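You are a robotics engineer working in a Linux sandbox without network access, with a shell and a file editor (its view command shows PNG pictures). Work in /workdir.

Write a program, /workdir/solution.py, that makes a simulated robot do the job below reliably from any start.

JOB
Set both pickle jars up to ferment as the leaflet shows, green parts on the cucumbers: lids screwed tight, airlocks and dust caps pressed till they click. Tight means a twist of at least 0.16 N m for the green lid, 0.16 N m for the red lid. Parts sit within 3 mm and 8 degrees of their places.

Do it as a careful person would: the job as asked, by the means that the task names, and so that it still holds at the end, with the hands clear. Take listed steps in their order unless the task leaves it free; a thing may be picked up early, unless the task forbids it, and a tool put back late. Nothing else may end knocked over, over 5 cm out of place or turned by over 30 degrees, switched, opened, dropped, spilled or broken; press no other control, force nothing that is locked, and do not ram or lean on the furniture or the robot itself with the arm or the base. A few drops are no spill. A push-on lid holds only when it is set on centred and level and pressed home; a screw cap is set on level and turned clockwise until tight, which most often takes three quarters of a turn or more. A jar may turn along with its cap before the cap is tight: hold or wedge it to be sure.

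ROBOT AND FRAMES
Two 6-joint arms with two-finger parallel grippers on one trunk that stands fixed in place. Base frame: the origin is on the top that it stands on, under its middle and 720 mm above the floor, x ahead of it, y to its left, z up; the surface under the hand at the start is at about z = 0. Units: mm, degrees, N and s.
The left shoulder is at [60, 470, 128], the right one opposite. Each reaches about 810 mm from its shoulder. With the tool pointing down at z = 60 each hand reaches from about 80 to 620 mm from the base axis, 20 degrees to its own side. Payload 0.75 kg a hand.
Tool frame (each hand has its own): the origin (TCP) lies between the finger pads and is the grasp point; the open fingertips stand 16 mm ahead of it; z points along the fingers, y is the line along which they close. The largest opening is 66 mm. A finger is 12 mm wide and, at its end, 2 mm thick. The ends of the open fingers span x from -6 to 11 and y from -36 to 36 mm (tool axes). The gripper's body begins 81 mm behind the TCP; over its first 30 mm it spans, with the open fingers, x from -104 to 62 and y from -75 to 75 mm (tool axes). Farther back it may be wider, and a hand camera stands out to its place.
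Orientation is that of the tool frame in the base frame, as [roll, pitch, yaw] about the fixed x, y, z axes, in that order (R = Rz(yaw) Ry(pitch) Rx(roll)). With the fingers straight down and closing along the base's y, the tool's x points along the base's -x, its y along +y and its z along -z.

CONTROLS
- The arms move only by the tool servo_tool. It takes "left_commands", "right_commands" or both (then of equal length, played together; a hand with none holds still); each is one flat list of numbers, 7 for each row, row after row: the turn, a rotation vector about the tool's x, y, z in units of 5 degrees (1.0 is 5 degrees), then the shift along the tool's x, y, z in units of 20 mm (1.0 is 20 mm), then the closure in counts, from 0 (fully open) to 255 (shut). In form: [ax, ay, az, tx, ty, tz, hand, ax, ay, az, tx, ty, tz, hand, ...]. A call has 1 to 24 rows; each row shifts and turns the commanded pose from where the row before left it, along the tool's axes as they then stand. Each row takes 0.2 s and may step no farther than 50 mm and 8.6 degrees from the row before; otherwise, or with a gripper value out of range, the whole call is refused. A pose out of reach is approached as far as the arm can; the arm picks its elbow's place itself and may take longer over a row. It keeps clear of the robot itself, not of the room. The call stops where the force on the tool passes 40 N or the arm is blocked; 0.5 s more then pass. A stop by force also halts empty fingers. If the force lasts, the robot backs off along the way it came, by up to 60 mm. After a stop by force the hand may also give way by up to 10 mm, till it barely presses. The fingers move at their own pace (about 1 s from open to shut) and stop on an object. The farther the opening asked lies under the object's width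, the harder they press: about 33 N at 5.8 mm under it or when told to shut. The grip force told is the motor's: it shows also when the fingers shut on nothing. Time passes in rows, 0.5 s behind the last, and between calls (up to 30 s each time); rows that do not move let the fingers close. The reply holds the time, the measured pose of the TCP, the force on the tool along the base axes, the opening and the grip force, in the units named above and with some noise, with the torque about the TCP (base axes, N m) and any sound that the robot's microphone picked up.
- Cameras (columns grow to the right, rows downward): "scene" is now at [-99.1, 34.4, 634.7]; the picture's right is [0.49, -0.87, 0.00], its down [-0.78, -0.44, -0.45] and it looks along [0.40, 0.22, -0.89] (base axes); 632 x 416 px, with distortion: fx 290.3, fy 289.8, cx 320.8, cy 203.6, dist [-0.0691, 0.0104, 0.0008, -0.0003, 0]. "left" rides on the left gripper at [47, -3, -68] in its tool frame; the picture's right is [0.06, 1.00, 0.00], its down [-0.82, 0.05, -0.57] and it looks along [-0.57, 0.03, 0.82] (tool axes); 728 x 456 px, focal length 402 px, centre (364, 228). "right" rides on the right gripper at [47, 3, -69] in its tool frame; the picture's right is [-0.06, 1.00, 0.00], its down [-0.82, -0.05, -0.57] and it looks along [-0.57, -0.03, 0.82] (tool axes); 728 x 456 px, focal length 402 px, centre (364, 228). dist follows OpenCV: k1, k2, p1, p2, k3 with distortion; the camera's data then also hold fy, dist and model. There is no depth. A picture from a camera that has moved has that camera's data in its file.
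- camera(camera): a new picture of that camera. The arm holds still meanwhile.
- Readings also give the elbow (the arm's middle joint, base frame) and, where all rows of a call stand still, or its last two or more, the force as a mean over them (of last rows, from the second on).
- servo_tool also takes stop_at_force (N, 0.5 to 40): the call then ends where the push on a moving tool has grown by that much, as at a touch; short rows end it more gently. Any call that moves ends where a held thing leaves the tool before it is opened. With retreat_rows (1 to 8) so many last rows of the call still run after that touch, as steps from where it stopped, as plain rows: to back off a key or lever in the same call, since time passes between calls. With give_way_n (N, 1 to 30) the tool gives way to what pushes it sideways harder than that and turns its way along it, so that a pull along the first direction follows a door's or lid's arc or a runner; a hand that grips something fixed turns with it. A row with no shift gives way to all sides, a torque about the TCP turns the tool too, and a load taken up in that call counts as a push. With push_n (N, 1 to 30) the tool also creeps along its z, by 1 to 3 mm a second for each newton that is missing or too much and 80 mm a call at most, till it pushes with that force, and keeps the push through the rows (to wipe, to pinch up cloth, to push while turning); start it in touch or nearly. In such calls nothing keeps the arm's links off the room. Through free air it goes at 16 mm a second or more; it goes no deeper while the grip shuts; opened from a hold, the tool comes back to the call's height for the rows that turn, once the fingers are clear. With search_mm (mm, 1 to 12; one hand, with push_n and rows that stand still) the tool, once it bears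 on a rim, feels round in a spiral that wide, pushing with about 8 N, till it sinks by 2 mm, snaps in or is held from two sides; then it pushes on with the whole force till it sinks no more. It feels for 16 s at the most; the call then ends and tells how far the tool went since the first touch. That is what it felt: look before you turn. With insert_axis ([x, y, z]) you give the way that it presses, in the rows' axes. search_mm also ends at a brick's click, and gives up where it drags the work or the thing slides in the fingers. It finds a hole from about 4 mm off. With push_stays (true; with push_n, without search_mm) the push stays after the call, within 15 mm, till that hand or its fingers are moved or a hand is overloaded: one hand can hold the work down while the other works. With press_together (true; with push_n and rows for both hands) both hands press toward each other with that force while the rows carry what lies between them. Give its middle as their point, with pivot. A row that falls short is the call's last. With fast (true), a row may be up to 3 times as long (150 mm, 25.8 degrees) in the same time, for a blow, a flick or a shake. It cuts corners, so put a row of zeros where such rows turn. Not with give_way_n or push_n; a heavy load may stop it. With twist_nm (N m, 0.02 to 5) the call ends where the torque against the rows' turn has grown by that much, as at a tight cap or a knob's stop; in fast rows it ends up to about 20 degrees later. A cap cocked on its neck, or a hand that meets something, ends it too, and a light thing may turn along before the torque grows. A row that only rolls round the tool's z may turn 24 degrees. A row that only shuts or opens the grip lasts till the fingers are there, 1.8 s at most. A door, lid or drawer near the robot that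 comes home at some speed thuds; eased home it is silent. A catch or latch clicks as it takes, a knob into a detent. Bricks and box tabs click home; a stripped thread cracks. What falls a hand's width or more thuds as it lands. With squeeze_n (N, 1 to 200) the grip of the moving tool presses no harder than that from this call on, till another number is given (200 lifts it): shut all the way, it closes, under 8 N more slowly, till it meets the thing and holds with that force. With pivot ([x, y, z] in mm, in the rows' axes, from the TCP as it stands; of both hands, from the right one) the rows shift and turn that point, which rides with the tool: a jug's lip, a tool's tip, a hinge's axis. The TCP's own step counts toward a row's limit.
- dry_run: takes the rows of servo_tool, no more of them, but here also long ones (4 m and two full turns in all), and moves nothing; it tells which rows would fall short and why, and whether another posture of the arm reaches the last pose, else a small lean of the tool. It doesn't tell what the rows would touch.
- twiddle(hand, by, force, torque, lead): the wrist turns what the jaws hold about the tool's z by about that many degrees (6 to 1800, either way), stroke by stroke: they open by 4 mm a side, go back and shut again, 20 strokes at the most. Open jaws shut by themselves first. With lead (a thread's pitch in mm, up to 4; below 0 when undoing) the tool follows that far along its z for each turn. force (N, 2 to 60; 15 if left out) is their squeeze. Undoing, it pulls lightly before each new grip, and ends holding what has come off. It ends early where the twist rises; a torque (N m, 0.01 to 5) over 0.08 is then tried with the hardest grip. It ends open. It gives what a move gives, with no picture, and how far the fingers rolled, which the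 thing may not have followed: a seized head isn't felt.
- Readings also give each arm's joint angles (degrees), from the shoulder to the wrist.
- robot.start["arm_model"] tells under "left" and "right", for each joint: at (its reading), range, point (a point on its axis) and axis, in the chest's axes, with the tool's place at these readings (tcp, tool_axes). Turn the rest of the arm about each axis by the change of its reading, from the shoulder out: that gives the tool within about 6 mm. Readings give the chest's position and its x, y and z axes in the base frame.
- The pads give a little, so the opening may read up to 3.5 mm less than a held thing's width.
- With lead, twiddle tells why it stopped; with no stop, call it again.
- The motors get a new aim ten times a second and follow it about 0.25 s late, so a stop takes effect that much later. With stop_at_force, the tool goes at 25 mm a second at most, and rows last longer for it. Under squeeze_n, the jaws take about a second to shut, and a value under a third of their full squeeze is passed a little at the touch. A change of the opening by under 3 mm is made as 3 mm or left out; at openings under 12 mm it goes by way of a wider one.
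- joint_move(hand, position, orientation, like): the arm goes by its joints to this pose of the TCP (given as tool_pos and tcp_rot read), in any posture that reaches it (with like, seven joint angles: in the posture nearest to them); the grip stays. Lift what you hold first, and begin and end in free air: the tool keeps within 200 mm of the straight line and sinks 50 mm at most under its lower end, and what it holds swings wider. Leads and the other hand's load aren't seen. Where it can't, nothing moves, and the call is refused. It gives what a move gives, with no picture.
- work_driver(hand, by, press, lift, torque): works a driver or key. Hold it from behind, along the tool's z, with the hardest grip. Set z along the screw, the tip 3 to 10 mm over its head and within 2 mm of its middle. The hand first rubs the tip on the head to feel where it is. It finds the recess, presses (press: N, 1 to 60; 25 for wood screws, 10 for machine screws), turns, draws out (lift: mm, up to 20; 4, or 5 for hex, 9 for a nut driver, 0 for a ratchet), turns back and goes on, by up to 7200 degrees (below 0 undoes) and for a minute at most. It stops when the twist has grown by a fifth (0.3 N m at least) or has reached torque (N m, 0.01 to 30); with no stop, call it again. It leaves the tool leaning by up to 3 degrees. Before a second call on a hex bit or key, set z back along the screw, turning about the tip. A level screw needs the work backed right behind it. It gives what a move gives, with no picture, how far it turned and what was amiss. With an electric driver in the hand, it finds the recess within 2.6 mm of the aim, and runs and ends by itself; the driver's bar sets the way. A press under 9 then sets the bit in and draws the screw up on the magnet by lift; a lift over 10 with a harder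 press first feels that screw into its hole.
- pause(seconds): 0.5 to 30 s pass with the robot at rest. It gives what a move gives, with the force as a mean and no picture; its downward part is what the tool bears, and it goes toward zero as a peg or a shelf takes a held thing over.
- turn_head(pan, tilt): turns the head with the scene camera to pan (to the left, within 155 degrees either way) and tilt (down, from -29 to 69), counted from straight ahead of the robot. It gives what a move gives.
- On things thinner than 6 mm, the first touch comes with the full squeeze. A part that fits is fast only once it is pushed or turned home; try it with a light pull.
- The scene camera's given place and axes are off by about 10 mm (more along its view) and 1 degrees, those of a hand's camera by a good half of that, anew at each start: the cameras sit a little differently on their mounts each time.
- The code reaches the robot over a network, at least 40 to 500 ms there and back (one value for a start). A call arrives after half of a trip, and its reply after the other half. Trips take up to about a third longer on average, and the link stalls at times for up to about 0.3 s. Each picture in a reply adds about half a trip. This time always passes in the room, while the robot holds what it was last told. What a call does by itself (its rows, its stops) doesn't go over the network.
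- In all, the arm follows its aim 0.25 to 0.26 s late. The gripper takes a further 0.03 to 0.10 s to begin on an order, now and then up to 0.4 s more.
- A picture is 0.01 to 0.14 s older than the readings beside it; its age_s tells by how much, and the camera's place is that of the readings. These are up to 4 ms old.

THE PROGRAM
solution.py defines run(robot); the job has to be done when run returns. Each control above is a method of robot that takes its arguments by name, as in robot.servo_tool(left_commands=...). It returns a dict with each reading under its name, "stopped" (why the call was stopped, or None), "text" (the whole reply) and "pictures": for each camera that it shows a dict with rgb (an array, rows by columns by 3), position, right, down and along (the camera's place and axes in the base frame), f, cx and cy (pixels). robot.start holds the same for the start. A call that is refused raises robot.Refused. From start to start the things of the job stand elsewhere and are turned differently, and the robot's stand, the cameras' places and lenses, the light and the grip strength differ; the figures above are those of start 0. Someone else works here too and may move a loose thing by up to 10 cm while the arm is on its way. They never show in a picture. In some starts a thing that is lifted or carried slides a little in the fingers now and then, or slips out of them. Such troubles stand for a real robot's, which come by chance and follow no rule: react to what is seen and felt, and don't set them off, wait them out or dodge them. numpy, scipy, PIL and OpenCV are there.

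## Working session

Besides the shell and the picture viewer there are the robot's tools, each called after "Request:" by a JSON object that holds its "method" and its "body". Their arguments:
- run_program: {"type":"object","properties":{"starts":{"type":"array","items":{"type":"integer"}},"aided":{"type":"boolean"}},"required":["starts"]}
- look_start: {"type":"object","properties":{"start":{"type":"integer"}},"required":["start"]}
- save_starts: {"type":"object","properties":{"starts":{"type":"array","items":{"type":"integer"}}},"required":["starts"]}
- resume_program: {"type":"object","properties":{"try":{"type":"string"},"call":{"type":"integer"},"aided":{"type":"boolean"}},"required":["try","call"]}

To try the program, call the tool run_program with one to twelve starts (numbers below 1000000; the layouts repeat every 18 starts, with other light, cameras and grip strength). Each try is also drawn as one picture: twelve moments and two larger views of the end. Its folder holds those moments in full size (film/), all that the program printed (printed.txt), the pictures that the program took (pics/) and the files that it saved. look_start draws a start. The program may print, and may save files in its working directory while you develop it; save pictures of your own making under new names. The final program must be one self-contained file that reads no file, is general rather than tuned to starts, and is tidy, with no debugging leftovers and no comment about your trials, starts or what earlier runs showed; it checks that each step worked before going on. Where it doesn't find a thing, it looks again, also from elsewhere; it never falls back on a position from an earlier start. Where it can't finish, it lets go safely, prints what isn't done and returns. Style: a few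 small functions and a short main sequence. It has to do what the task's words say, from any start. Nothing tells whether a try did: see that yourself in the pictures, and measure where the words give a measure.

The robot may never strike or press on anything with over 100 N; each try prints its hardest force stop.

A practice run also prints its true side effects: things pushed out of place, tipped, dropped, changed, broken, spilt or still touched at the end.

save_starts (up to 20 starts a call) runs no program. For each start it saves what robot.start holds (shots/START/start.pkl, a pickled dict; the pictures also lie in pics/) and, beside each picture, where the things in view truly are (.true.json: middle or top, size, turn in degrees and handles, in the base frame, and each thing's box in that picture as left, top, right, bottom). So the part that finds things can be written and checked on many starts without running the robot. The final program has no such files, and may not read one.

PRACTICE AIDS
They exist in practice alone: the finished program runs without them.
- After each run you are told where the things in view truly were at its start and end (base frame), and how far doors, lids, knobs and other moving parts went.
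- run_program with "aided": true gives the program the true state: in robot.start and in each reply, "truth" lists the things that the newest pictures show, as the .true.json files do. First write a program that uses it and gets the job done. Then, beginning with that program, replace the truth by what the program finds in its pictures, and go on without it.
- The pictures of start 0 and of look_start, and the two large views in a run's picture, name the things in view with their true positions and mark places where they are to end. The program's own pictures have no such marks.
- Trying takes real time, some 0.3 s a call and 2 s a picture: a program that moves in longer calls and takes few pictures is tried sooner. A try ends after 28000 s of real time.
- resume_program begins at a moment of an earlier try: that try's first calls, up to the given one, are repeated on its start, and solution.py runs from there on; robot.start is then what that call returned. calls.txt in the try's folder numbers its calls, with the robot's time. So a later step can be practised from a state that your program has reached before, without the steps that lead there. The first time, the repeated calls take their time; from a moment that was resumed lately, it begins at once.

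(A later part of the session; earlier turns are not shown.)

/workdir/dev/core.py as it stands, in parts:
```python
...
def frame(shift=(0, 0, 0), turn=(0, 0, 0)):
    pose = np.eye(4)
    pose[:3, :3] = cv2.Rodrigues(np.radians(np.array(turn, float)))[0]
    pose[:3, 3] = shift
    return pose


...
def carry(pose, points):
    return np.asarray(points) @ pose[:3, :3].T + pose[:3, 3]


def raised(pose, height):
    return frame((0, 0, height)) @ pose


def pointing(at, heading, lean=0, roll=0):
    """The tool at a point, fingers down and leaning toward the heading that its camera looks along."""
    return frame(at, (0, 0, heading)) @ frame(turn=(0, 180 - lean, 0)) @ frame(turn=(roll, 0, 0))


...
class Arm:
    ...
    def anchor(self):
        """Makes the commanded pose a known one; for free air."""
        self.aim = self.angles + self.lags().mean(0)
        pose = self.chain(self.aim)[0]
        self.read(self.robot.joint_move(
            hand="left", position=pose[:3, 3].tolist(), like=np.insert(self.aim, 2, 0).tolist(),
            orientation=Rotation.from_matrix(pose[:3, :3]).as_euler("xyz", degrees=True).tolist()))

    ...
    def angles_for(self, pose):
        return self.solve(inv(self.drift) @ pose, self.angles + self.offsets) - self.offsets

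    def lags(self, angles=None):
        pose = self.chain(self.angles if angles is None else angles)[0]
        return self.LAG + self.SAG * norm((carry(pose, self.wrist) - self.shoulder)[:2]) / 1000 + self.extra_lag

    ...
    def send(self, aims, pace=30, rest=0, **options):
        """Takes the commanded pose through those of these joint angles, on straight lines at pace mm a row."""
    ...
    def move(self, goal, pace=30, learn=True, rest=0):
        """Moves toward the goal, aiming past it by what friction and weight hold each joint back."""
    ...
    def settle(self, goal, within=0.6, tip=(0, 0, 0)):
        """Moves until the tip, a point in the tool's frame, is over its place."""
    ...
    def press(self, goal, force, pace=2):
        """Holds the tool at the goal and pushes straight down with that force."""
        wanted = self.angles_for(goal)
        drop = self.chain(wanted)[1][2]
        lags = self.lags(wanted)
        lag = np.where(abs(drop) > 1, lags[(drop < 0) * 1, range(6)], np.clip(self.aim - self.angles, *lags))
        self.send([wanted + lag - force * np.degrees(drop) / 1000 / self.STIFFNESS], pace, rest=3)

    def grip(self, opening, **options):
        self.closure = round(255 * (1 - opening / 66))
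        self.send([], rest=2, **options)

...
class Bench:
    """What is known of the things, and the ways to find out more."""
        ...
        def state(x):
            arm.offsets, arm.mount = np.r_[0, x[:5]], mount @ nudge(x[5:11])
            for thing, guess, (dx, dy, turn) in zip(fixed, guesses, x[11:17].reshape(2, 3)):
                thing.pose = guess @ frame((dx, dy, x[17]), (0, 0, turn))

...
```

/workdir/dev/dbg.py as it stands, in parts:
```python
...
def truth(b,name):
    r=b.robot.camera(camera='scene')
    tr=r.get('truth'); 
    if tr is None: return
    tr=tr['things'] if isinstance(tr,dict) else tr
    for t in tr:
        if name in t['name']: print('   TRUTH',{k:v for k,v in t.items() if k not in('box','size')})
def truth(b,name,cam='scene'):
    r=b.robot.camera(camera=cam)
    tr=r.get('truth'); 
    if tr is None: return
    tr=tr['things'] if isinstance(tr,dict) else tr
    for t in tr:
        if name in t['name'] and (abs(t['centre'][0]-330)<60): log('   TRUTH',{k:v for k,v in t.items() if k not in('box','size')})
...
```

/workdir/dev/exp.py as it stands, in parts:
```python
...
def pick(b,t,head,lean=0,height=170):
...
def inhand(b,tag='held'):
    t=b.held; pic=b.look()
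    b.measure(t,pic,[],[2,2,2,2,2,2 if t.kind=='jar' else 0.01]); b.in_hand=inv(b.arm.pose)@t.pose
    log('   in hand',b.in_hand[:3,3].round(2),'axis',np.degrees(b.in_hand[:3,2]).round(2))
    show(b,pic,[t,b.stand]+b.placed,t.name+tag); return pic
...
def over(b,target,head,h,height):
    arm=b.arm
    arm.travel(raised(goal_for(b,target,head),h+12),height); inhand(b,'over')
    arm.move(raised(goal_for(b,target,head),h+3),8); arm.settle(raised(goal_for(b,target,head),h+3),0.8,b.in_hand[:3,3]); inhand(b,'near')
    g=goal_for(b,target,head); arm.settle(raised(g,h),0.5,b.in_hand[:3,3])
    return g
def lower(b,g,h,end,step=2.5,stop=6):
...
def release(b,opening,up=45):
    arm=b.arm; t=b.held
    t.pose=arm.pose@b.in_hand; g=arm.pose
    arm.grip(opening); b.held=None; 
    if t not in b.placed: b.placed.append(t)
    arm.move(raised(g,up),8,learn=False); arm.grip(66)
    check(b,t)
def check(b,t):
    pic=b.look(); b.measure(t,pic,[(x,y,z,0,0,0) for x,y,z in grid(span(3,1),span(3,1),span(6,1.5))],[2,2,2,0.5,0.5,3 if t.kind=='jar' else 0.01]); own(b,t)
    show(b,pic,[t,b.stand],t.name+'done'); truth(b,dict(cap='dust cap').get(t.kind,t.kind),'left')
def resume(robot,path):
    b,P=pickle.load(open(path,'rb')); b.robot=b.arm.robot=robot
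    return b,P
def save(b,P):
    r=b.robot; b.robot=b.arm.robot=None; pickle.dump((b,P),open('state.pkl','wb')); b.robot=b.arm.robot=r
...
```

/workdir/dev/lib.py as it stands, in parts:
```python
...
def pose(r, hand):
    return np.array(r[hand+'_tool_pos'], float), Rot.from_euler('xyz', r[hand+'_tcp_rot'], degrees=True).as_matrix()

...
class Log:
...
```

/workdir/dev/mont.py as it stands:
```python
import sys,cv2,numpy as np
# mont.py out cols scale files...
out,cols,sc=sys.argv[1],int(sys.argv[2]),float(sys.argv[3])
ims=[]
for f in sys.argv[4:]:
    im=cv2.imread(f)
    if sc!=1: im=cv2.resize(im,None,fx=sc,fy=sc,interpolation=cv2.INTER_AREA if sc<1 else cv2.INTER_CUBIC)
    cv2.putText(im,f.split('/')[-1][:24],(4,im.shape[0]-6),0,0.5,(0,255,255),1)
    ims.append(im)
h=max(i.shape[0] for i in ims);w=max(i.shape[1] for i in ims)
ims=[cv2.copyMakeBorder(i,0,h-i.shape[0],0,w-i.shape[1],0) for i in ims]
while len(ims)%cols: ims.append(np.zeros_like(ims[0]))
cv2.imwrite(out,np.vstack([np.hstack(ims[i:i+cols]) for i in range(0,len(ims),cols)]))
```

```bash
cd /workdir; tail -1 runs/015_start1/calls.txt; cat > solution.py <<'E'
import sys; sys.path.insert(0,'/workdir/dev')
from exp import *
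from lib import Log
def run(robot):
    robot=Log(robot)
    try: main(robot)
    finally: robot.save()
def main(robot):
    b,P=resume(robot,'/workdir/runs/015_start1/state.pkl'); arm=b.arm
    lock=P['airlock','green']
    t=P['float','green']; pick(b,t,5,height=150)
    g=over(b,lock.pose@frame((0,0,78)),-40,6,275)
    h,f0=lower(b,g,6,-25,step=1.5,stop=4)
    inhand(b,'down')
    truth(b,'float','left')
    release(b,28); arm.anchor(); check(b,lock)
    t=P['cap','green']; pick(b,t,-10,height=260)
    g=over(b,lock.pose@frame((0,0,78)),-40,6,260)
    h,f0=lower(b,g,6,-14,step=1.5,stop=4)
    inhand(b,'down')
    truth(b,'cap','left')
    g1=raised(g,h); tip=frame(b.in_hand[:3,3])
    for F in range(4,20,2):
        arm.press(g1,F)
        log('press',F,gap(arm.pose@tip,g@tip).round(1),(arm.force-f0).round(1),arm.torque,arm.opening)
        if 'heard' in arm.reply: break
    inhand(b,'pressed')
    truth(b,'cap','left')
    arm.press(g1,0)
    release(b,50); arm.anchor()
    save(b,P)
E
```

```text
403 478.9 s dry_run
```

Request:
{"method": "resume_program", "body": {"try": "015_start1", "call": 403, "aided": true}}

```text
start 1: the program ran to its end; ended at 592 s after 99 calls; force stops 0; side effects: none; picture: runs/016_start1/film.png
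truly, at the start (base frame, mm): cucumber jar middle [320.0, 365.0, 65.0], turned -90.0 degrees; pickle weight middle [225.0, 255.0, 24.0], turned -90.0 degrees; airlock float middle [220.0, 503.0, 29.0], turned -90.0 degrees; onion jar middle [320.0, 5.0, 65.0], turned -90.0 degrees; pickle weight middle [225.0, 115.0, 24.0], turned -90.0 degrees; airlock float middle [220.0, -133.0, 29.0], turned -90.0 degrees; green lid middle [226.0, 345.0, 24.0], turned -90.0 degrees; green airlock middle [295.0, 460.0, 51.0], turned -90.0 degrees; green dust cap middle [220.0, 433.0, 18.0], turned -90.0 degrees; red lid middle [226.0, 25.0, 24.0], turned -90.0 degrees; red airlock middle [295.0, -90.0, 51.0], turned -90.0 degrees; red dust cap middle [220.0, -63.0, 18.0], turned -90.0 degrees; teal gym shorts middle [409.0, -324.0, 34.0], its own corners (two of the hem, then the upper outer ends) [[363.0, -314.0, 1.0], [372.0, -443.0, 1.0], [476.0, -442.0, 5.0], [502.0, -294.0, 2.0]], the middle of its top edge [429.0, -400.0, 1.0], 18% lying open; jar stand middle [330.0, 185.0, 27.0], turned -90.0 degrees; pickling board middle [300.0, 185.0, 11.0], turned -90.0 degrees; pickling leaflet middle [543.0, 540.0, 133.0], turned -91.0 degrees
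truly, at the end (base frame, mm): cucumber jar middle [331.0, 242.0, 75.0], turned -94.0 degrees; airlock float middle [330.0, 245.0, 182.0], turned -136.0 degrees; onion jar middle [329.0, 131.0, 75.0], turned -92.0 degrees; pickle weight middle [328.0, 132.0, 114.0], turned 16.0 degrees; airlock float middle [220.0, -133.0, 29.0], turned -90.0 degrees; green lid middle [331.0, 242.0, 126.0], turned -87.0 degrees; green airlock middle [331.0, 242.0, 166.0], turned -110.0 degrees; green dust cap middle [331.0, 243.0, 204.0], turned -120.0 degrees; red lid middle [226.0, 25.0, 24.0], turned -90.0 degrees; red airlock middle [295.0, -90.0, 51.0], turned -90.0 degrees; red dust cap middle [220.0, -63.0, 18.0], turned -90.0 degrees; teal gym shorts middle [409.0, -324.0, 34.0], its own corners (two of the hem, then the upper outer ends) [[363.0, -314.0, 1.0], [372.0, -443.0, 1.0], [476.0, -442.0, 5.0], [502.0, -294.0, 2.0]], the middle of its top edge [429.0, -400.0, 1.0], 18% lying open; jar stand middle [329.0, 187.0, 27.0], turned -92.0 degrees; pickling board middle [300.0, 185.0, 11.0], turned -90.0 degrees; pickling leaflet middle [543.0, 540.0, 133.0], turned -91.0 degrees
```

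```bash
cd /workdir; cut -c1-200 runs/016_start1/dbg.txt | grep -v settle;  python3 dev/mont.py /tmp/m.jpg 4 0.6 runs/016_start1/ov*.jpg
```

```text
PICK green float
   look [-0.75  0.88 -0.49 -0.02 -0.08 -0.02] [0. 1.]
   measure green float [-0.28  0.06  0.27  0.   -0.    0.  ] 0.87
  gripped 20.6 27.7 [ 0.89 -0.01  2.71] [ 0.14 -0.61  0.41  0.01 -0.05 -0.05]
  lifted 20.6 [ 0.5  1.  -1.9]
   look [-0.82  0.97 -0.27 -0.06 -0.04 -0.03] [0. 1.]
   measure green float [ 0.56  0.3  -1.01 -0.72  0.5   0.  ] 0.84
   in hand [-0.71 -0.36 44.59] axis [ -0.51   0.66 -57.29]
   look [-0.49 -0.06 -0.23 -0.   -0.09  0.07] [0.82 1.  ]
   measure green float [-0.13 -0.1  -0.33  0.21  0.76 -0.  ] 0.89
   in hand [-0.67 -0.53 44.91] axis [ -1.23   0.99 -57.27]
   look [-0.56  0.12 -0.07 -0.02 -0.1  -0.02] [0.95 0.8 ]
   measure green float [ 0.01 -0.01 -0.08  0.06  0.03 -0.  ] 0.93
   in hand [-0.69 -0.53 44.99] axis [ -1.29   0.96 -57.27]
  lower from 6 [-2.23  1.93 -1.86]
    h 4.5 at [-0.  -0.6  3.4 -0.3  0.1  0.1] F [ 2.4 -2.4  3.3] 20.6
    h 3.0 at [-0.2 -0.8  3.2 -0.1 -0.1 -0.2] F [ 2.6 -1.9  2.9] 20.6
    h 1.5 at [ 0.7  0.   1.3  0.3 -0.1  0.2] F [ 2.1 -1.7  3.5] 20.6
    h 0.0 at [ 0.5 -0.3 -0.1  0.   0.1  0.2] F [ 5.  -4.6  3.4] 20.6
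    h -1.5 at [ 0.2 -0.2 -0.6  0.   0.1  0.1] F [ 5.5 -4.8  3.4] 20.6
    h -3.0 at [ 0.2 -0.7 -2.7 -0.  -0.  -0. ] F [ 5.7 -5.2  3.6] 20.6
    h -4.5 at [ 0.3 -0.5 -3.5 -0.  -0.   0. ] F [ 5.6 -4.4  3.7] 20.6
    h -6.0 at [ 0.4 -0.9 -4.5 -0.1 -0.1  0. ] F [ 5.4 -4.3  3.3] 20.6
    h -7.5 at [-0.  -0.5 -7.5 -0.  -0.   0. ] F [ 5.4 -4.7  3.4] 20.6
    h -9.0 at [-0.1 -0.6 -8.7 -0.1 -0.  -0. ] F [ 5.5 -4.9  3.4] 20.6
    h -10.5 at [-0.  -0.5 -9.9 -0.1 -0.  -0. ] F [ 5.5 -4.4  3.4] 20.6
    h -12.0 at [ -0.3  -0.3 -11.   -0.1  -0.   -0. ] F [ 5.1 -4.6  3.7] 20.6
    h -13.5 at [ -0.4  -0.4 -13.5  -0.1  -0.    0. ] F [ 5.2 -4.9  3.6] 20.6
    h -15.0 at [ -0.2  -0.6 -15.2  -0.1  -0.1  -0.1] F [ 5.  -4.7  3.4] 20.6
    h -16.5 at [  0.8  -0.2 -17.4   0.   -0.1   0.1] F [ 1.7 -1.7  2.5] 20.6
    h -18.0 at [  0.7  -0.1 -17.9   0.   -0.1   0.1] F [ 5.6 -4.6  3.1] 20.6
    h -19.5 at [  0.3   0.3 -19.1   0.   -0.1  -0. ] F [ 5.2 -5.1  3.2] 20.6
    h -21.0 at [  0.6  -0.  -19.3  -0.1  -0.1  -0. ] F [ 5.2 -4.8  3.8] 20.6
    h -22.5 at [ -0.6  -1.2 -21.9  -0.1  -0.1   0.1] F [ 5.6 -4.6  3.3] 20.6
    h -24.0 at [ -0.5  -1.7 -24.7  -0.3  -0.    0.2] F [ 2.3 -2.1  3. ] 20.6
    h -25.5 at [  0.6   1.5 -27.2   0.3   0.1  -0.3] F [ 2.8 -2.6  3.4] 20.6
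   look [-0.66  0.09  0.15 -0.01 -0.08 -0.07] [0.91 0.84]
   measure green float [ 0.03  0.02  0.29 -0.01 -0.14 -0.  ] 0.9
   in hand [-0.71 -0.49 44.7 ] axis [ -1.17   0.87 -57.28]
   TRUTH {'name': 'airlock float', 'centre': [331.0, 244.0, 198.0], 'yaw': -136.0, 'tilt': 2, 'foot_top_z': [181.0, 215.0]}
   look [-0.34 -0.07 -0.29  0.   -0.1   0.04] [0.81 1.  ]
   measure green float [ -1.89   1.48 -12.47  -0.41  -0.23  -0.  ] 0.93
   BELIEF green float [328.7 242.9 166.6] [  0.2  -0.2 -43.3]
   TRUTH {'name': 'airlock float', 'centre': [330.0, 245.0, 182.0], 'yaw': -136.0, 'tilt': 0, 'foot_top_z': [165.0, 199.0]}
   look [-0.34 -0.08 -0.28  0.   -0.09  0.04] [0.81 1.  ]
   measure green airlock [-0.09  0.3   0.44 -0.15  0.07  0.  ] 0.85
   BELIEF green airlock [330.  240.4 128.7] [  -0.1    0.1 -102.2]
   TRUTH {'name': 'airlock float', 'centre': [330.0, 245.0, 182.0], 'yaw': -136.0, 'tilt': 0, 'foot_top_z': [165.0, 199.0]}
   TRUTH {'name': 'green airlock', 'centre': [331.0, 242.0, 166.0], 'yaw': -110.0, 'tilt': 0, 'foot_top_z': [127.0, 205.0]}
   TRUTH {'name': 'red airlock', 'centre': [295.0, -90.0, 51.0], 'yaw': -90.0, 'tilt': 0, 'foot_top_z': [12.0, 90.0]}
PICK green cap
   look [-0.45  0.63 -0.39  0.07 -0.03 -0.03] [0. 1.]
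   measure green cap [-0.35 -0.08  0.24  0.    0.    0.  ] 0.96
  gripped 39.7 26.8 [ 0.08 -0.15 -0.69] [-2.35  0.54 -0.71  0.34  0.7  -0.19]
  lifted 39.7 [ 0.5  0.6 -2.4]
   look [-0.46  0.45 -0.36  0.04 -0.03 -0.05] [0. 1.]
   measure green cap [ 1.02 -0.33  0.62 -0.45 -1.4  -0.  ] 0.73
   in hand [ 1.58  0.05 17.56] axis [  0.71  -0.01 -57.29]
   look [-0.5  -0.12 -0.22 -0.01 -0.1   0.07] [0.92 1.  ]
   measure green cap [ 0.31 -0.27 -0.34  0.73  0.36  0.  ] 0.9
   in hand [ 1.17  0.04 17.9 ] axis [ -0.03  -0.34 -57.29]
   look [-0.5   0.01 -0.19 -0.03 -0.09  0.06] [0.87 0.92]
   measure green cap [-0.02  0.03  0.04  0.11  0.05  0.  ] 0.87
   in hand [ 1.21  0.05 17.85] axis [ -0.14  -0.39 -57.29]
  lower from 6 [ 2.92 -2.74  1.01]
    h 4.5 at [ 1.   0.7  3.4 -0.1 -0.1  0.3] F [-3.6  3.2 -1.1] 39.7
    h 3.0 at [ 0.5  0.1  3.1 -0.1 -0.1  0.1] F [-2.4  2.7 -0. ] 39.7
    h 1.5 at [ 0.7 -0.5  2.  -0.2 -0.  -0.1] F [-2.6  2.4  0.6] 39.7
    h 0.0 at [-0.  -1.3 -1.1 -0.  -0.1 -0.2] F [-2.4  2.2  1. ] 39.7
    h -1.5 at [ 1.2  1.7 -1.6  0.  -0.1  0.4] F [-0.1 -0.4 -0.2] 39.7
    h -3.0 at [ 0.3 -0.9 -3.6 -0.3 -0.1 -0.1] F [-2.7  2.6  0.6] 39.7
    h -4.5 at [-0.4 -0.5 -4.5 -0.1  0.1 -0.1] F [-2.6  2.4  0.5] 39.7
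    h -6.0 at [ 0.  -0.5 -6.5 -0.1 -0.  -0.2] F [-2.3  2.2  0.6] 39.7
    h -7.5 at [ 0.1 -0.6 -6.8  0.  -0.1 -0.2] F [-2.3  2.1  0.9] 39.7
    h -9.0 at [ 0.7 -0.2 -8.4 -0.1 -0.1  0.3] F [ 0.1 -0.2 -0. ] 39.7
    h -10.5 at [ 0.7 -0.5 -8.5 -0.3 -0.3  0.1] F [0.5 0.3 2.3] 39.7
    h -12.0 at [ 0.7 -0.8 -8.7 -0.4 -0.5 -0.2] F [-3.   2.8  6.9] 39.7
   look [-0.44 -0.04 -0.19 -0.02 -0.08  0.04] [0.94 0.84]
   measure green cap [-0.08  0.07  0.14  0.13  0.17 -0.  ] 0.9
   in hand [ 1.31  0.05 17.71] axis [ -0.35  -0.38 -57.29]
   TRUTH {'name': 'green dust cap', 'centre': [332.0, 242.0, 204.0], 'yaw': -120.0, 'tilt': 0, 'foot_top_z': [198.0, 209.0]}
press 4 [ 0.  -0.3 -8.8 -0.2 -0.2 -0.2] [-3.5  3.5  6.4] [-0.05 -0.12  0.  ] 39.7
press 6 [-0.3 -0.2 -8.7 -0.3 -0.1 -0.1] [-2.7  2.9  7.4] [-0.08 -0.14 -0.02] 39.7
press 8 [-0.8 -0.  -8.6  0.   0.1 -0.2] [-3.   2.9  8.7] [-0.1  -0.11  0.  ] 39.7
press 10 [-0.7 -0.  -8.7  0.   0.1 -0.2] [-2.1  1.9 11. ] [0.03 0.   0.02] 39.7
press 12 [-0.7 -0.  -8.7  0.   0.1  0. ] [-2.7  3.  12.5] [-0.03 -0.05 -0.02] 39.7
press 14 [-0.6 -0.  -8.8  0.   0.1  0. ] [-1.5  1.5 15.5] [0.01 0.05 0.04] 39.7
press 16 [-0.4 -0.  -8.8  0.   0.1  0. ] [-2.7  2.8 16.8] [-0.04  0.02  0.01] 39.7
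press 18 [-0.4 -0.  -8.9  0.   0.1  0. ] [-1.8  1.8 19. ] [0.   0.08 0.02] 39.7
   look [-0.68  0.15  0.08 -0.02 -0.07 -0.04] [0.94 0.92]
   measure green cap [ 0.08 -0.08  0.06 -0.37 -0.44  0.  ] 0.91
   in hand [ 1.2   0.04 17.65] axis [  0.23  -0.38 -57.29]
   TRUTH {'name': 'green dust cap', 'centre': [331.0, 243.0, 204.0], 'yaw': -120.0, 'tilt': 0, 'foot_top_z': [198.0, 209.0]}
   look [-0.45 -0.09 -0.31  0.02 -0.11  0.05] [0.91 1.  ]
   measure green cap [-0.73  0.31  1.75 -0.14 -0.3   0.  ] 0.95
   BELIEF green cap [329.4 240.9 199.5] [ -0.3  -0.6 -28. ]
   TRUTH {'name': 'green dust cap', 'centre': [331.0, 243.0, 204.0], 'yaw': -120.0, 'tilt': 0, 'foot_top_z': [198.0, 210.0]}
```

View /tmp/m.jpg

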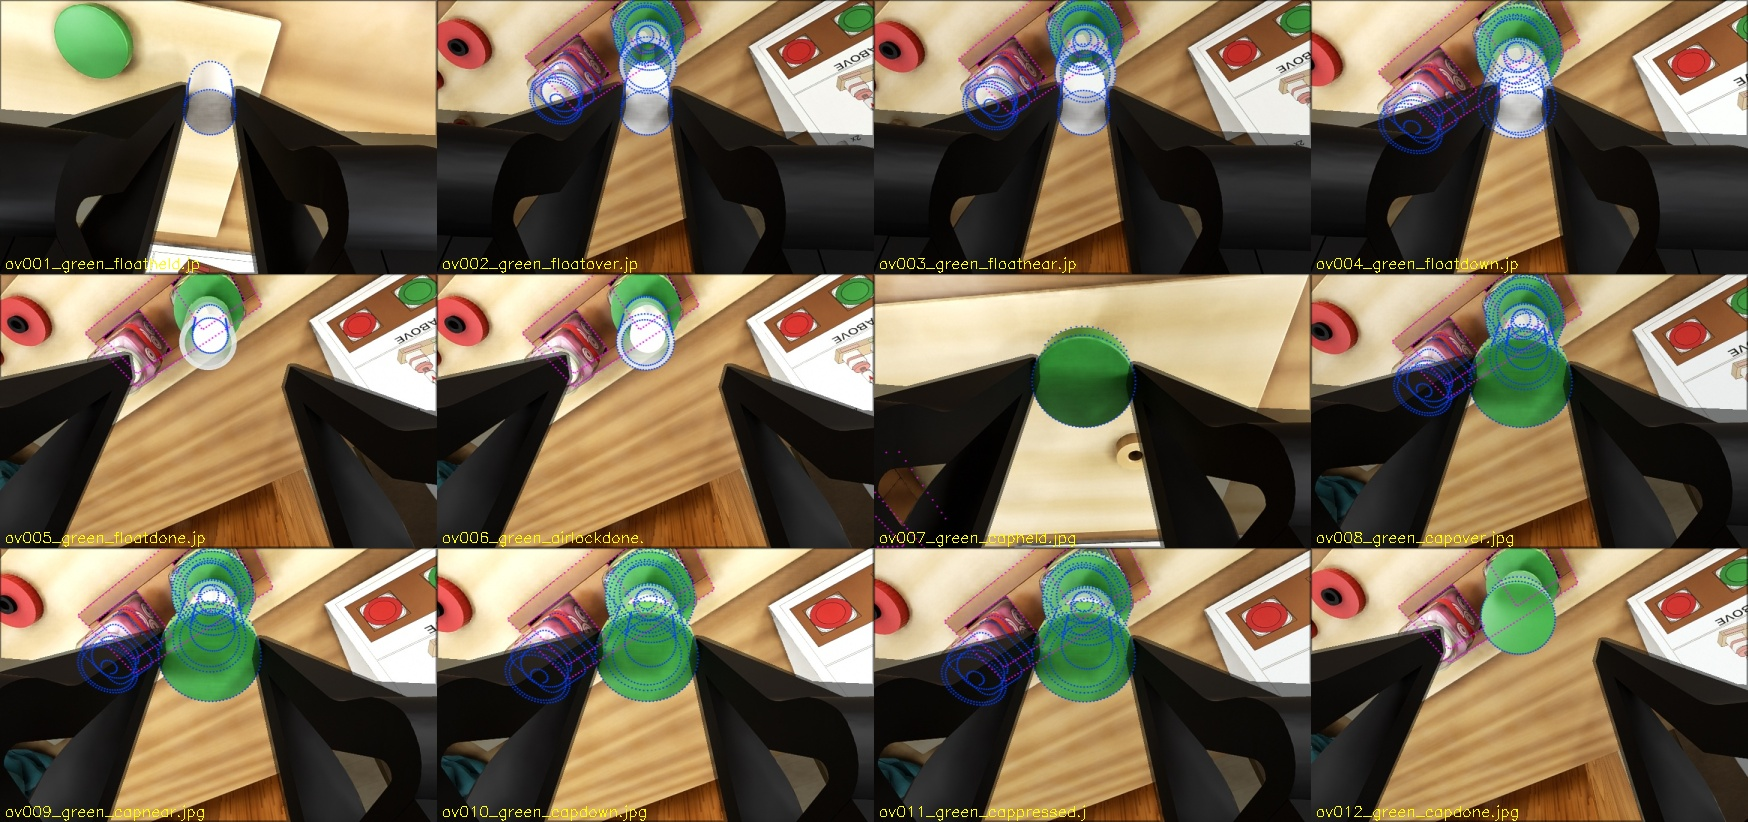

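```bash
cd /workdir; tail -1 runs/016_start1/calls.txt; cat > solution.py <<'E'
import sys; sys.path.insert(0,'/workdir/dev')
from exp import *
from lib import Log
def run(robot):
    robot=Log(robot)
    try: main(robot)
    finally: robot.save()
def main(robot):
    b,P=resume(robot,'/workdir/runs/016_start1/state.pkl'); arm=b.arm
    t=P['cap','green']
    arm.grip(0)
    tip=frame((3.75,0,15.3))
    g=pointing(carry(t.pose,(0,0,11.4)),-40)@inv(tip)
    arm.move(raised(g,8),8); arm.settle(raised(g,4),0.5,tip[:3,3])
    h,f0=lower(b,g,4,-8,step=1.5,stop=4)
    g1=raised(g,h)
    for F in range(6,40,3):
        arm.press(g1,F)
        log('press',F,gap(arm.pose@tip,g@tip).round(1),(arm.force-f0).round(1),arm.torque,arm.opening)
        if 'heard' in arm.reply: break
    truth(b,'cap','left')
    arm.press(g1,0); arm.move(raised(g,45),8,learn=False); arm.anchor(); arm.grip(66)
    check(b,t)
    save(b,P)
E
```

```text
502 592.0 s joint_move
```

Request:
{"method": "resume_program", "body": {"try": "016_start1", "call": 502, "aided": true}}

```text
start 1: the program ran to its end; ended at 624 s after 24 calls; force stops 0; side effects: none; picture: runs/017_start1/film.png
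truly, at the start (base frame, mm): cucumber jar middle [320.0, 365.0, 65.0], turned -90.0 degrees; pickle weight middle [225.0, 255.0, 24.0], turned -90.0 degrees; airlock float middle [220.0, 503.0, 29.0], turned -90.0 degrees; onion jar middle [320.0, 5.0, 65.0], turned -90.0 degrees; pickle weight middle [225.0, 115.0, 24.0], turned -90.0 degrees; airlock float middle [220.0, -133.0, 29.0], turned -90.0 degrees; green lid middle [226.0, 345.0, 24.0], turned -90.0 degrees; green airlock middle [295.0, 460.0, 51.0], turned -90.0 degrees; green dust cap middle [220.0, 433.0, 18.0], turned -90.0 degrees; red lid middle [226.0, 25.0, 24.0], turned -90.0 degrees; red airlock middle [295.0, -90.0, 51.0], turned -90.0 degrees; red dust cap middle [220.0, -63.0, 18.0], turned -90.0 degrees; teal gym shorts middle [409.0, -324.0, 34.0], its own corners (two of the hem, then the upper outer ends) [[363.0, -314.0, 1.0], [372.0, -443.0, 1.0], [476.0, -442.0, 5.0], [502.0, -294.0, 2.0]], the middle of its top edge [429.0, -400.0, 1.0], 18% lying open; jar stand middle [330.0, 185.0, 27.0], turned -90.0 degrees; pickling board middle [300.0, 185.0, 11.0], turned -90.0 degrees; pickling leaflet middle [543.0, 540.0, 133.0], turned -91.0 degrees
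truly, at the end (base frame, mm): cucumber jar middle [331.0, 243.0, 75.0], turned -94.0 degrees; airlock float middle [330.0, 245.0, 182.0], turned -136.0 degrees; onion jar middle [328.0, 131.0, 75.0], turned -92.0 degrees; pickle weight middle [328.0, 132.0, 114.0], turned 16.0 degrees; airlock float middle [220.0, -133.0, 29.0], turned -90.0 degrees; green lid middle [331.0, 243.0, 126.0], turned -87.0 degrees; green airlock middle [331.0, 243.0, 166.0], turned -110.0 degrees; green dust cap middle [331.0, 243.0, 203.0], turned -120.0 degrees; red lid middle [226.0, 25.0, 24.0], turned -90.0 degrees; red airlock middle [295.0, -90.0, 51.0], turned -90.0 degrees; red dust cap middle [220.0, -63.0, 18.0], turned -90.0 degrees; teal gym shorts middle [409.0, -324.0, 34.0], its own corners (two of the hem, then the upper outer ends) [[363.0, -314.0, 1.0], [372.0, -443.0, 1.0], [476.0, -442.0, 5.0], [502.0, -294.0, 2.0]], the middle of its top edge [429.0, -400.0, 1.0], 18% lying open; jar stand middle [329.0, 188.0, 27.0], turned -92.0 degrees; pickling board middle [300.0, 185.0, 11.0], turned -90.0 degrees; pickling leaflet middle [543.0, 540.0, 133.0], turned -91.0 degrees
```

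```bash
cd /workdir; cut -c1-200 runs/017_start1/dbg.txt | grep -v settle
```

```text
  lower from 4 [-2.51  2.25 -1.89]
    h 2.5 at [ 0.4 -0.7  3.   0.1  0.2 -0.1] F [ 5.8 -5.   3.2] 0.0
    h 1.0 at [-0.4  0.1  1.1  0.2  0.2  0.1] F [ 6.  -5.3  3.5] 0.0
    h -0.5 at [-0.1 -0.2  0.5  0.1  0.1 -0.4] F [ 5.7 -5.6  3.2] 0.0
    h -2.0 at [-0.1 -0.1 -0.9 -0.1 -0.1 -0.1] F [ 6.  -5.9  4.1] 0.0
press 6 [-0.3 -0.2 -1.1 -0.2 -0.1  0.2] [ 1.7 -1.5 11.8] [-0.01 -0.05  0.05] 0.0
press 9 [-0.4 -0.1 -1.1 -0.1 -0.   0.2] [ 2.7 -2.3 14.4] [-0.04 -0.03 -0.02] 0.0
press 12 [-0.9  0.4 -1.  -0.   0.1  0. ] [ 3.1 -2.9 15.4] [-0.13 -0.04  0.02] 0.0
press 15 [-0.8  0.3 -1.1 -0.   0.1 -0.1] [ 3.3 -3.2 17.8] [-0.06  0.09  0.03] 0.0
press 18 [-0.6  0.1 -1.2  0.   0.  -0.1] [ 4.5 -4.  22.6] [0.   0.11 0.  ] 0.0
      TEXT ['heard: snap'] ['stopped', 'text', "left joints allow a turn about the tool's z of", 'heard', 'truth', 'pictures']
press 21 [-0.9  0.3 -2.   0.1  0.1 -0.1] [ 4.3 -3.8 22.5] [-0.04  0.04 -0.01] 0.0
   TRUTH {'name': 'green dust cap', 'centre': [330.0, 243.0, 203.0], 'yaw': -120.0, 'tilt': 0, 'foot_top_z': [197.0, 208.0]}
   look [-0.63 -0.11 -0.36  0.03 -0.13  0.06] [0.89 1.  ]
   measure green cap [ 0.03 -0.26 -1.71 -0.1  -0.24  0.  ] 0.95
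   BELIEF green cap [329.4 240.6 197.8] [ -0.3  -0.8 -28. ]
   TRUTH {'name': 'green dust cap', 'centre': [331.0, 243.0, 203.0], 'yaw': -120.0, 'tilt': 0, 'foot_top_z': [197.0, 208.0]}
```

```bash
cd /workdir
ls runs; ls runs/009_start1/pics | head -30; python3 dev/mont.py /tmp/m.jpg 4 0.75 shots/{1,2,3,5,8,9,11,13,14,15,16,17}/pics/000_scene.png
```

```text
002_start1
003_start0
004_start0
004_start1
004_start2
005_start0
006_start1
007_start2
008_start2
009_start1
010_start1
011_start1
012_start1
013_start1
014_start1
015_start1
016_start1
017_start1
000_left.json
000_left.png
000_right.json
000_right.png
000_scene.json
000_scene.png
003_left.json
003_left.png
004_left.json
004_left.png
007_left.json
007_left.png
009_left.json
009_left.png
012_left.json
012_left.png
014_left.json
014_left.png
017_left.json
017_left.png
020_left.json
020_left.png
028_left.json
028_left.png
031_left.json
031_left.png
033_left.json
033_left.png
053_left.json
053_left.png
```

View /tmp/m.jpg

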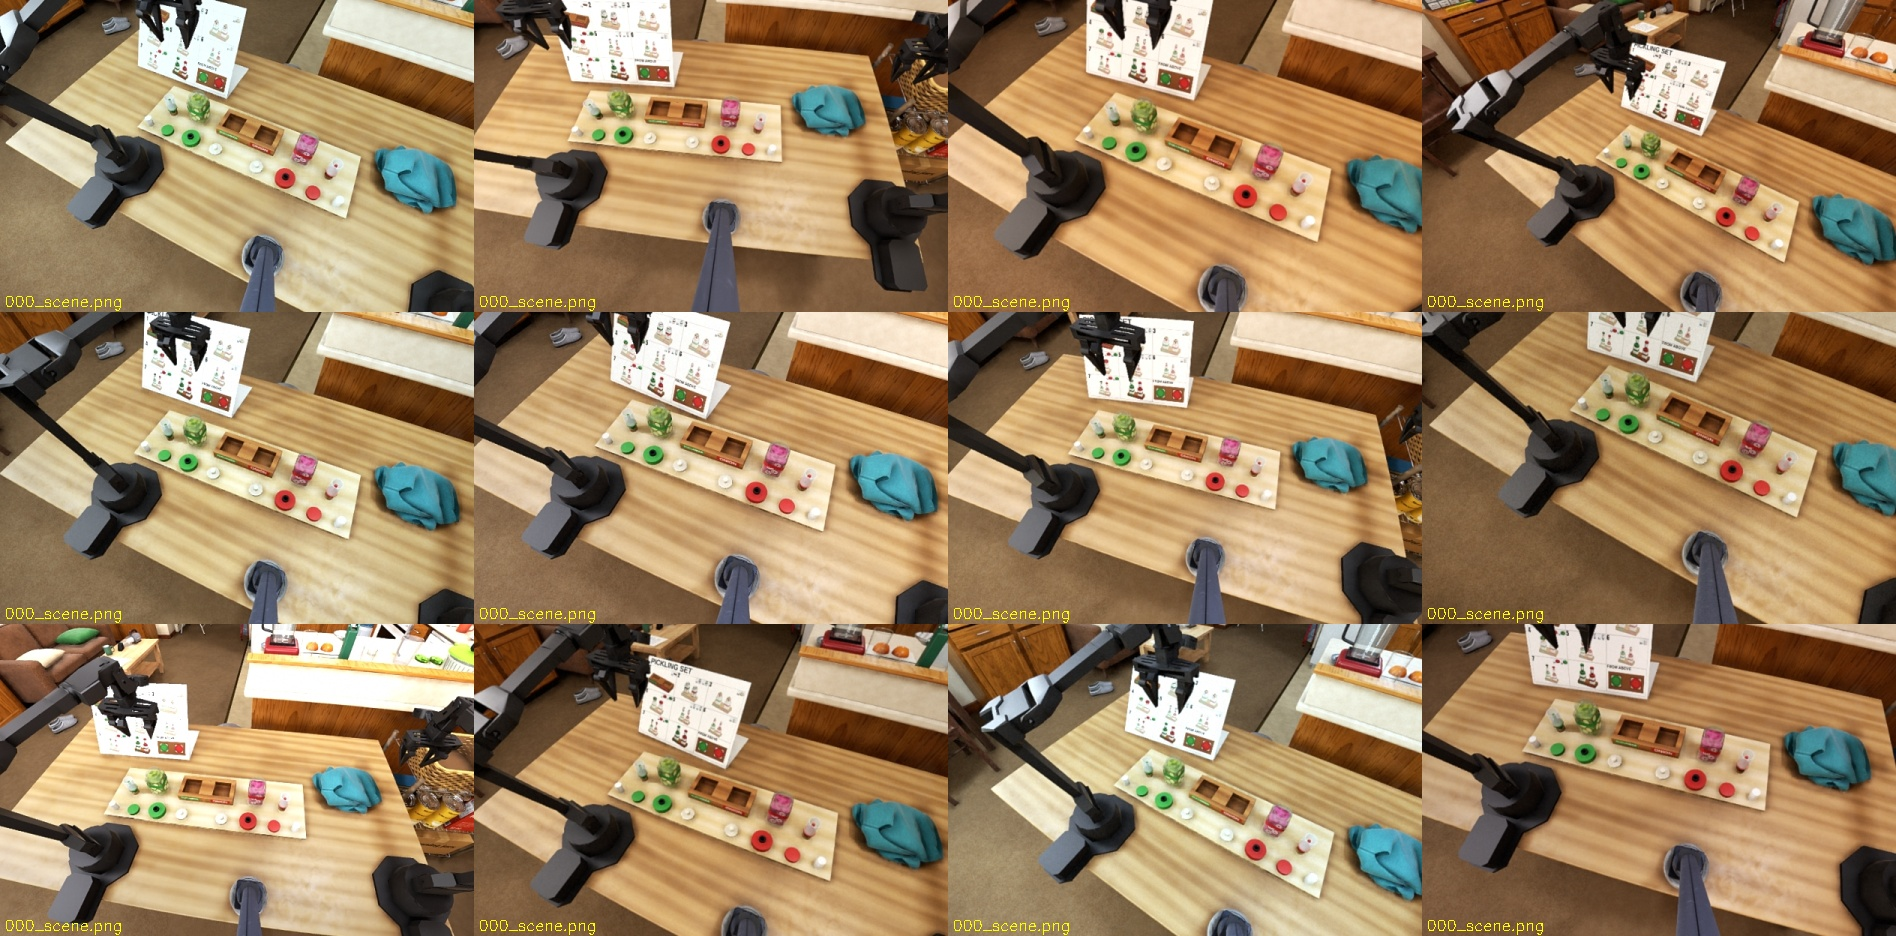

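```bash
cd /workdir; cat > solution.py <<'E'
import sys; sys.path.insert(0,'/workdir/dev')
from exp import *
def run(robot):
    b=Bench(robot); arm=b.arm
    out=[]
    def band(w):
        e=arm.extra_lag; arm.extra_lag=0*e; l=arm.lags(w); arm.extra_lag=e
        return l.mean(0),(l[1]-l[0])/2
    def mv(goal,pace,v,rest=0):
        if v==0: return arm.move(goal,pace,learn=pace>3,rest=rest)
        w=arm.angles_for(goal); way=w-arm.angles; mid,f=band(w)
        lag=np.clip(arm.aim-arm.angles-mid,-f-0.2,f+0.2); s=np.sign(way)*(abs(way)>0.05)
        if v==1: lag=np.where(s!=0,s*np.maximum(s*lag,0.6*f),lag)
        if v==2: lag=np.where(s!=0,s*(0.5*np.maximum(s*lag,0.6*f)+0.4*f),lag)
        if v==3: lag=np.where(s!=0,s*np.maximum(s*lag,0.6*f),lag)-0.4*way*(abs(way)<0.15)
        arm.send([w+mid+lag],pace,rest)
    rng=np.random.default_rng(0)
    for rep in range(2):
      for at,head in (((330,240,200),-40),((330,130,230),-50)):
        for v in range(4):
            g=pointing(np.array(at)+rng.uniform(-5,5,3),head+rng.uniform(-20,20))
            arm.move(raised(g@frame((45,0,0)),30),40); arm.anchor()
            mv(raised(g,14),15,v); mv(raised(g,9),8,v)
            for h in np.arange(7.5,-6,-1.5):
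                mv(raised(g,h),3,v,rest=2)
                w=arm.angles; mid,f=band(w)
                out.append([v,h,*gap(arm.pose,raised(g,h))[:3],*arm.force,*(arm.aim-w-mid),at[1]])
    np.save('out.npy',out)
E
```

```text
(no output)
```

Request:
{"method": "run_program", "body": {"starts": [1,2]}}

```text
start 1: the program ran to its end; ended at 265 s after 209 calls; force stops 0; side effects: none; picture: runs/018_start1/film.png
truly, at the start (base frame, mm): cucumber jar middle [320.0, 365.0, 65.0], turned -90.0 degrees; pickle weight middle [225.0, 255.0, 24.0], turned -90.0 degrees; airlock float middle [220.0, 503.0, 29.0], turned -90.0 degrees; onion jar middle [320.0, 5.0, 65.0], turned -90.0 degrees; pickle weight middle [225.0, 115.0, 24.0], turned -90.0 degrees; airlock float middle [220.0, -133.0, 29.0], turned -90.0 degrees; green lid middle [226.0, 345.0, 24.0], turned -90.0 degrees; green airlock middle [295.0, 460.0, 51.0], turned -90.0 degrees; green dust cap middle [220.0, 433.0, 18.0], turned -90.0 degrees; red lid middle [226.0, 25.0, 24.0], turned -90.0 degrees; red airlock middle [295.0, -90.0, 51.0], turned -90.0 degrees; red dust cap middle [220.0, -63.0, 18.0], turned -90.0 degrees; teal gym shorts middle [409.0, -324.0, 34.0], its own corners (two of the hem, then the upper outer ends) [[363.0, -314.0, 1.0], [372.0, -443.0, 1.0], [476.0, -442.0, 5.0], [502.0, -294.0, 2.0]], the middle of its top edge [429.0, -400.0, 1.0], 18% lying open; jar stand middle [330.0, 185.0, 27.0], turned -90.0 degrees; pickling board middle [300.0, 185.0, 11.0], turned -90.0 degrees; pickling leaflet middle [543.0, 540.0, 133.0], turned -91.0 degrees
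truly, at the end (base frame, mm): cucumber jar middle [320.0, 365.0, 65.0], turned -90.0 degrees; pickle weight middle [225.0, 255.0, 24.0], turned -90.0 degrees; airlock float middle [220.0, 503.0, 29.0], turned -90.0 degrees; onion jar middle [320.0, 5.0, 65.0], turned -90.0 degrees; pickle weight middle [225.0, 115.0, 24.0], turned -90.0 degrees; airlock float middle [220.0, -133.0, 29.0], turned -90.0 degrees; green lid middle [226.0, 345.0, 24.0], turned -90.0 degrees; green airlock middle [295.0, 460.0, 51.0], turned -90.0 degrees; green dust cap middle [220.0, 433.0, 18.0], turned -90.0 degrees; red lid middle [226.0, 25.0, 24.0], turned -90.0 degrees; red airlock middle [295.0, -90.0, 51.0], turned -90.0 degrees; red dust cap middle [220.0, -63.0, 18.0], turned -90.0 degrees; jar stand middle [330.0, 185.0, 27.0], turned -90.0 degrees; teal gym shorts middle [409.0, -324.0, 34.0], its own corners (two of the hem, then the upper outer ends) [[363.0, -314.0, 1.0], [372.0, -443.0, 1.0], [476.0, -442.0, 5.0], [502.0, -294.0, 2.0]], the middle of its top edge [429.0, -400.0, 1.0], 18% lying open; pickling board middle [300.0, 185.0, 11.0], turned -90.0 degrees

start 2: the program ran to its end; ended at 275 s after 209 calls; force stops 0; side effects: none; picture: runs/018_start2/film.png
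truly, at the start (base frame, mm): cucumber jar middle [320.0, 365.0, 65.0], turned -90.0 degrees; pickle weight middle [225.0, 255.0, 24.0], turned -90.0 degrees; airlock float middle [220.0, 503.0, 29.0], turned -90.0 degrees; onion jar middle [320.0, 5.0, 65.0], turned -90.0 degrees; pickle weight middle [225.0, 115.0, 24.0], turned -90.0 degrees; airlock float middle [220.0, -133.0, 29.0], turned -90.0 degrees; green lid middle [226.0, 345.0, 24.0], turned -90.0 degrees; green airlock middle [295.0, 460.0, 51.0], turned -90.0 degrees; green dust cap middle [220.0, 433.0, 18.0], turned -90.0 degrees; red lid middle [226.0, 25.0, 24.0], turned -90.0 degrees; red airlock middle [295.0, -90.0, 51.0], turned -90.0 degrees; red dust cap middle [220.0, -63.0, 18.0], turned -90.0 degrees; teal gym shorts middle [409.0, -324.0, 34.0], its own corners (two of the hem, then the upper outer ends) [[363.0, -314.0, 1.0], [372.0, -443.0, 1.0], [476.0, -442.0, 5.0], [502.0, -294.0, 2.0]], the middle of its top edge [429.0, -400.0, 1.0], 18% lying open; pickling leaflet middle [555.0, 435.0, 133.0], turned -90.0 degrees; jar stand middle [330.0, 185.0, 27.0], turned -90.0 degrees; pickling board middle [300.0, 185.0, 11.0], turned -90.0 degrees
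truly, at the end (base frame, mm): cucumber jar middle [320.0, 365.0, 65.0], turned -90.0 degrees; pickle weight middle [225.0, 255.0, 24.0], turned -90.0 degrees; airlock float middle [220.0, 503.0, 29.0], turned -90.0 degrees; onion jar middle [320.0, 5.0, 65.0], turned -90.0 degrees; pickle weight middle [225.0, 115.0, 24.0], turned -90.0 degrees; airlock float middle [220.0, -133.0, 29.0], turned -90.0 degrees; green lid middle [226.0, 345.0, 24.0], turned -90.0 degrees; green airlock middle [295.0, 460.0, 51.0], turned -90.0 degrees; green dust cap middle [220.0, 433.0, 18.0], turned -90.0 degrees; red lid middle [226.0, 25.0, 24.0], turned -90.0 degrees; red airlock middle [295.0, -90.0, 51.0], turned -90.0 degrees; red dust cap middle [220.0, -63.0, 18.0], turned -90.0 degrees; jar stand middle [330.0, 185.0, 27.0], turned -90.0 degrees; teal gym shorts middle [409.0, -324.0, 34.0], its own corners (two of the hem, then the upper outer ends) [[363.0, -314.0, 1.0], [372.0, -443.0, 1.0], [476.0, -442.0, 5.0], [502.0, -294.0, 2.0]], the middle of its top edge [429.0, -400.0, 1.0], 18% lying open; pickling board middle [300.0, 185.0, 11.0], turned -90.0 degrees; pickling leaflet middle [555.0, 435.0, 133.0], turned -90.0 degrees
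```

```bash
cd /workdir; python3 - <<'E'
import numpy as np,glob
np.set_printoptions(suppress=True,precision=2,linewidth=200)
for f in sorted(glob.glob('runs/018*/out.npy')):
    o=np.load(f); print(f)
    for v in range(4):
        a=o[(o[:,0]==v)&(o[:,1]<5)]
        r=np.hypot(a[:,2],a[:,3])
        print(v,'lat rms',np.sqrt((r**2).mean()).round(2),'max',r.max().round(2),'z',a[:,4].mean().round(2),a[:,4].std().round(2),'Fz',np.percentile(a[:,7],[5,50,95]),'lag',np.median(a[:,8:14],0),a[:,8:14].std(0))
print(o[9:18])
E
```

```text
runs/018_start1/out.npy
0 lat rms 0.75 max 1.22 z 0.2 0.67 Fz [0.42 1.8  2.18] lag [-0.07 -0.55  0.43  0.13 -0.15 -0.07] [0.1  0.59 0.14 0.12 0.15 0.25]
1 lat rms 0.64 max 1.28 z 0.16 0.87 Fz [-1.07  1.48  2.18] lag [-0.1  -0.39  0.37 -0.01 -0.03 -0.15] [0.18 0.57 0.3  0.18 0.29 0.25]
2 lat rms 0.61 max 1.16 z 0.33 0.53 Fz [0.67 1.36 2.03] lag [ 0.01 -0.02  0.38  0.08 -0.14 -0.03] [0.11 0.6  0.18 0.18 0.16 0.22]
3 lat rms 0.59 max 1.19 z 0.05 0.84 Fz [0.66 1.52 1.97] lag [ 0.07 -0.39  0.29 -0.03 -0.07  0.12] [0.16 0.51 0.16 0.21 0.17 0.17]
runs/018_start2/out.npy
0 lat rms 1.08 max 2.95 z -0.11 2.42 Fz [-1.73  1.52  2.09] lag [ 0.05  0.4   0.33 -0.13 -0.06  0.05] [0.12 0.59 0.26 0.08 0.16 0.2 ]
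1 lat rms 0.67 max 1.36 z -0.01 1.03 Fz [-1.08  1.5   2.15] lag [ 0.    0.54  0.35 -0.04 -0.06 -0.02] [0.18 0.56 0.27 0.16 0.27 0.22]
2 lat rms 0.75 max 1.55 z 0.5 1.04 Fz [0.84 1.86 2.35] lag [-0.13 -0.41  0.52 -0.1  -0.15 -0.2 ] [0.14 0.49 0.27 0.16 0.23 0.27]
3 lat rms 0.84 max 1.29 z 0.07 0.99 Fz [-0.61  1.62  2.19] lag [ 0.01  0.38  0.3  -0.09 -0.04 -0.03] [0.13 0.48 0.27 0.13 0.24 0.16]
[[  1.     7.5    0.27  -0.43  -1.07   3.05  -2.78   1.3   -0.19  -0.41   0.15   0.1    0.19  -0.42 240.  ]
 [  1.     6.     0.17   0.07   0.43   2.27  -2.12   0.7   -0.05  -0.41   0.31  -0.1    0.14   0.06 240.  ]
 [  1.     4.5   -0.13   0.37   0.43   3.25  -2.6    1.32   0.23  -0.38   0.37  -0.31  -0.25   0.55 240.  ]
 [  1.     3.     0.77   0.17  -0.37   3.49  -2.61   1.51   0.32  -0.35   0.26  -0.28   0.02   0.24 240.  ]
 [  1.     1.5   -0.33   0.17   0.03   1.24  -0.99   1.41   0.18   0.49   0.13  -0.07   0.1   -0.08 240.  ]
 [  1.     0.    -0.33   0.17   1.43  -0.09   0.26   0.78  -0.21   0.63   0.35   0.3   -0.29   0.05 240.  ]
 [  1.    -1.5   -0.23  -0.33   0.23   0.23  -0.35   1.66  -0.27   0.56   0.47   0.28  -0.44   0.03 240.  ]
 [  1.    -3.    -0.33  -0.13   0.03   0.7   -0.65   1.64  -0.32   0.59   0.44   0.28  -0.38  -0.18 240.  ]
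 [  1.    -4.5   -0.23   0.07  -0.17   0.5   -0.34   1.92  -0.34   0.63   0.36   0.28  -0.34  -0.21 240.  ]]
```

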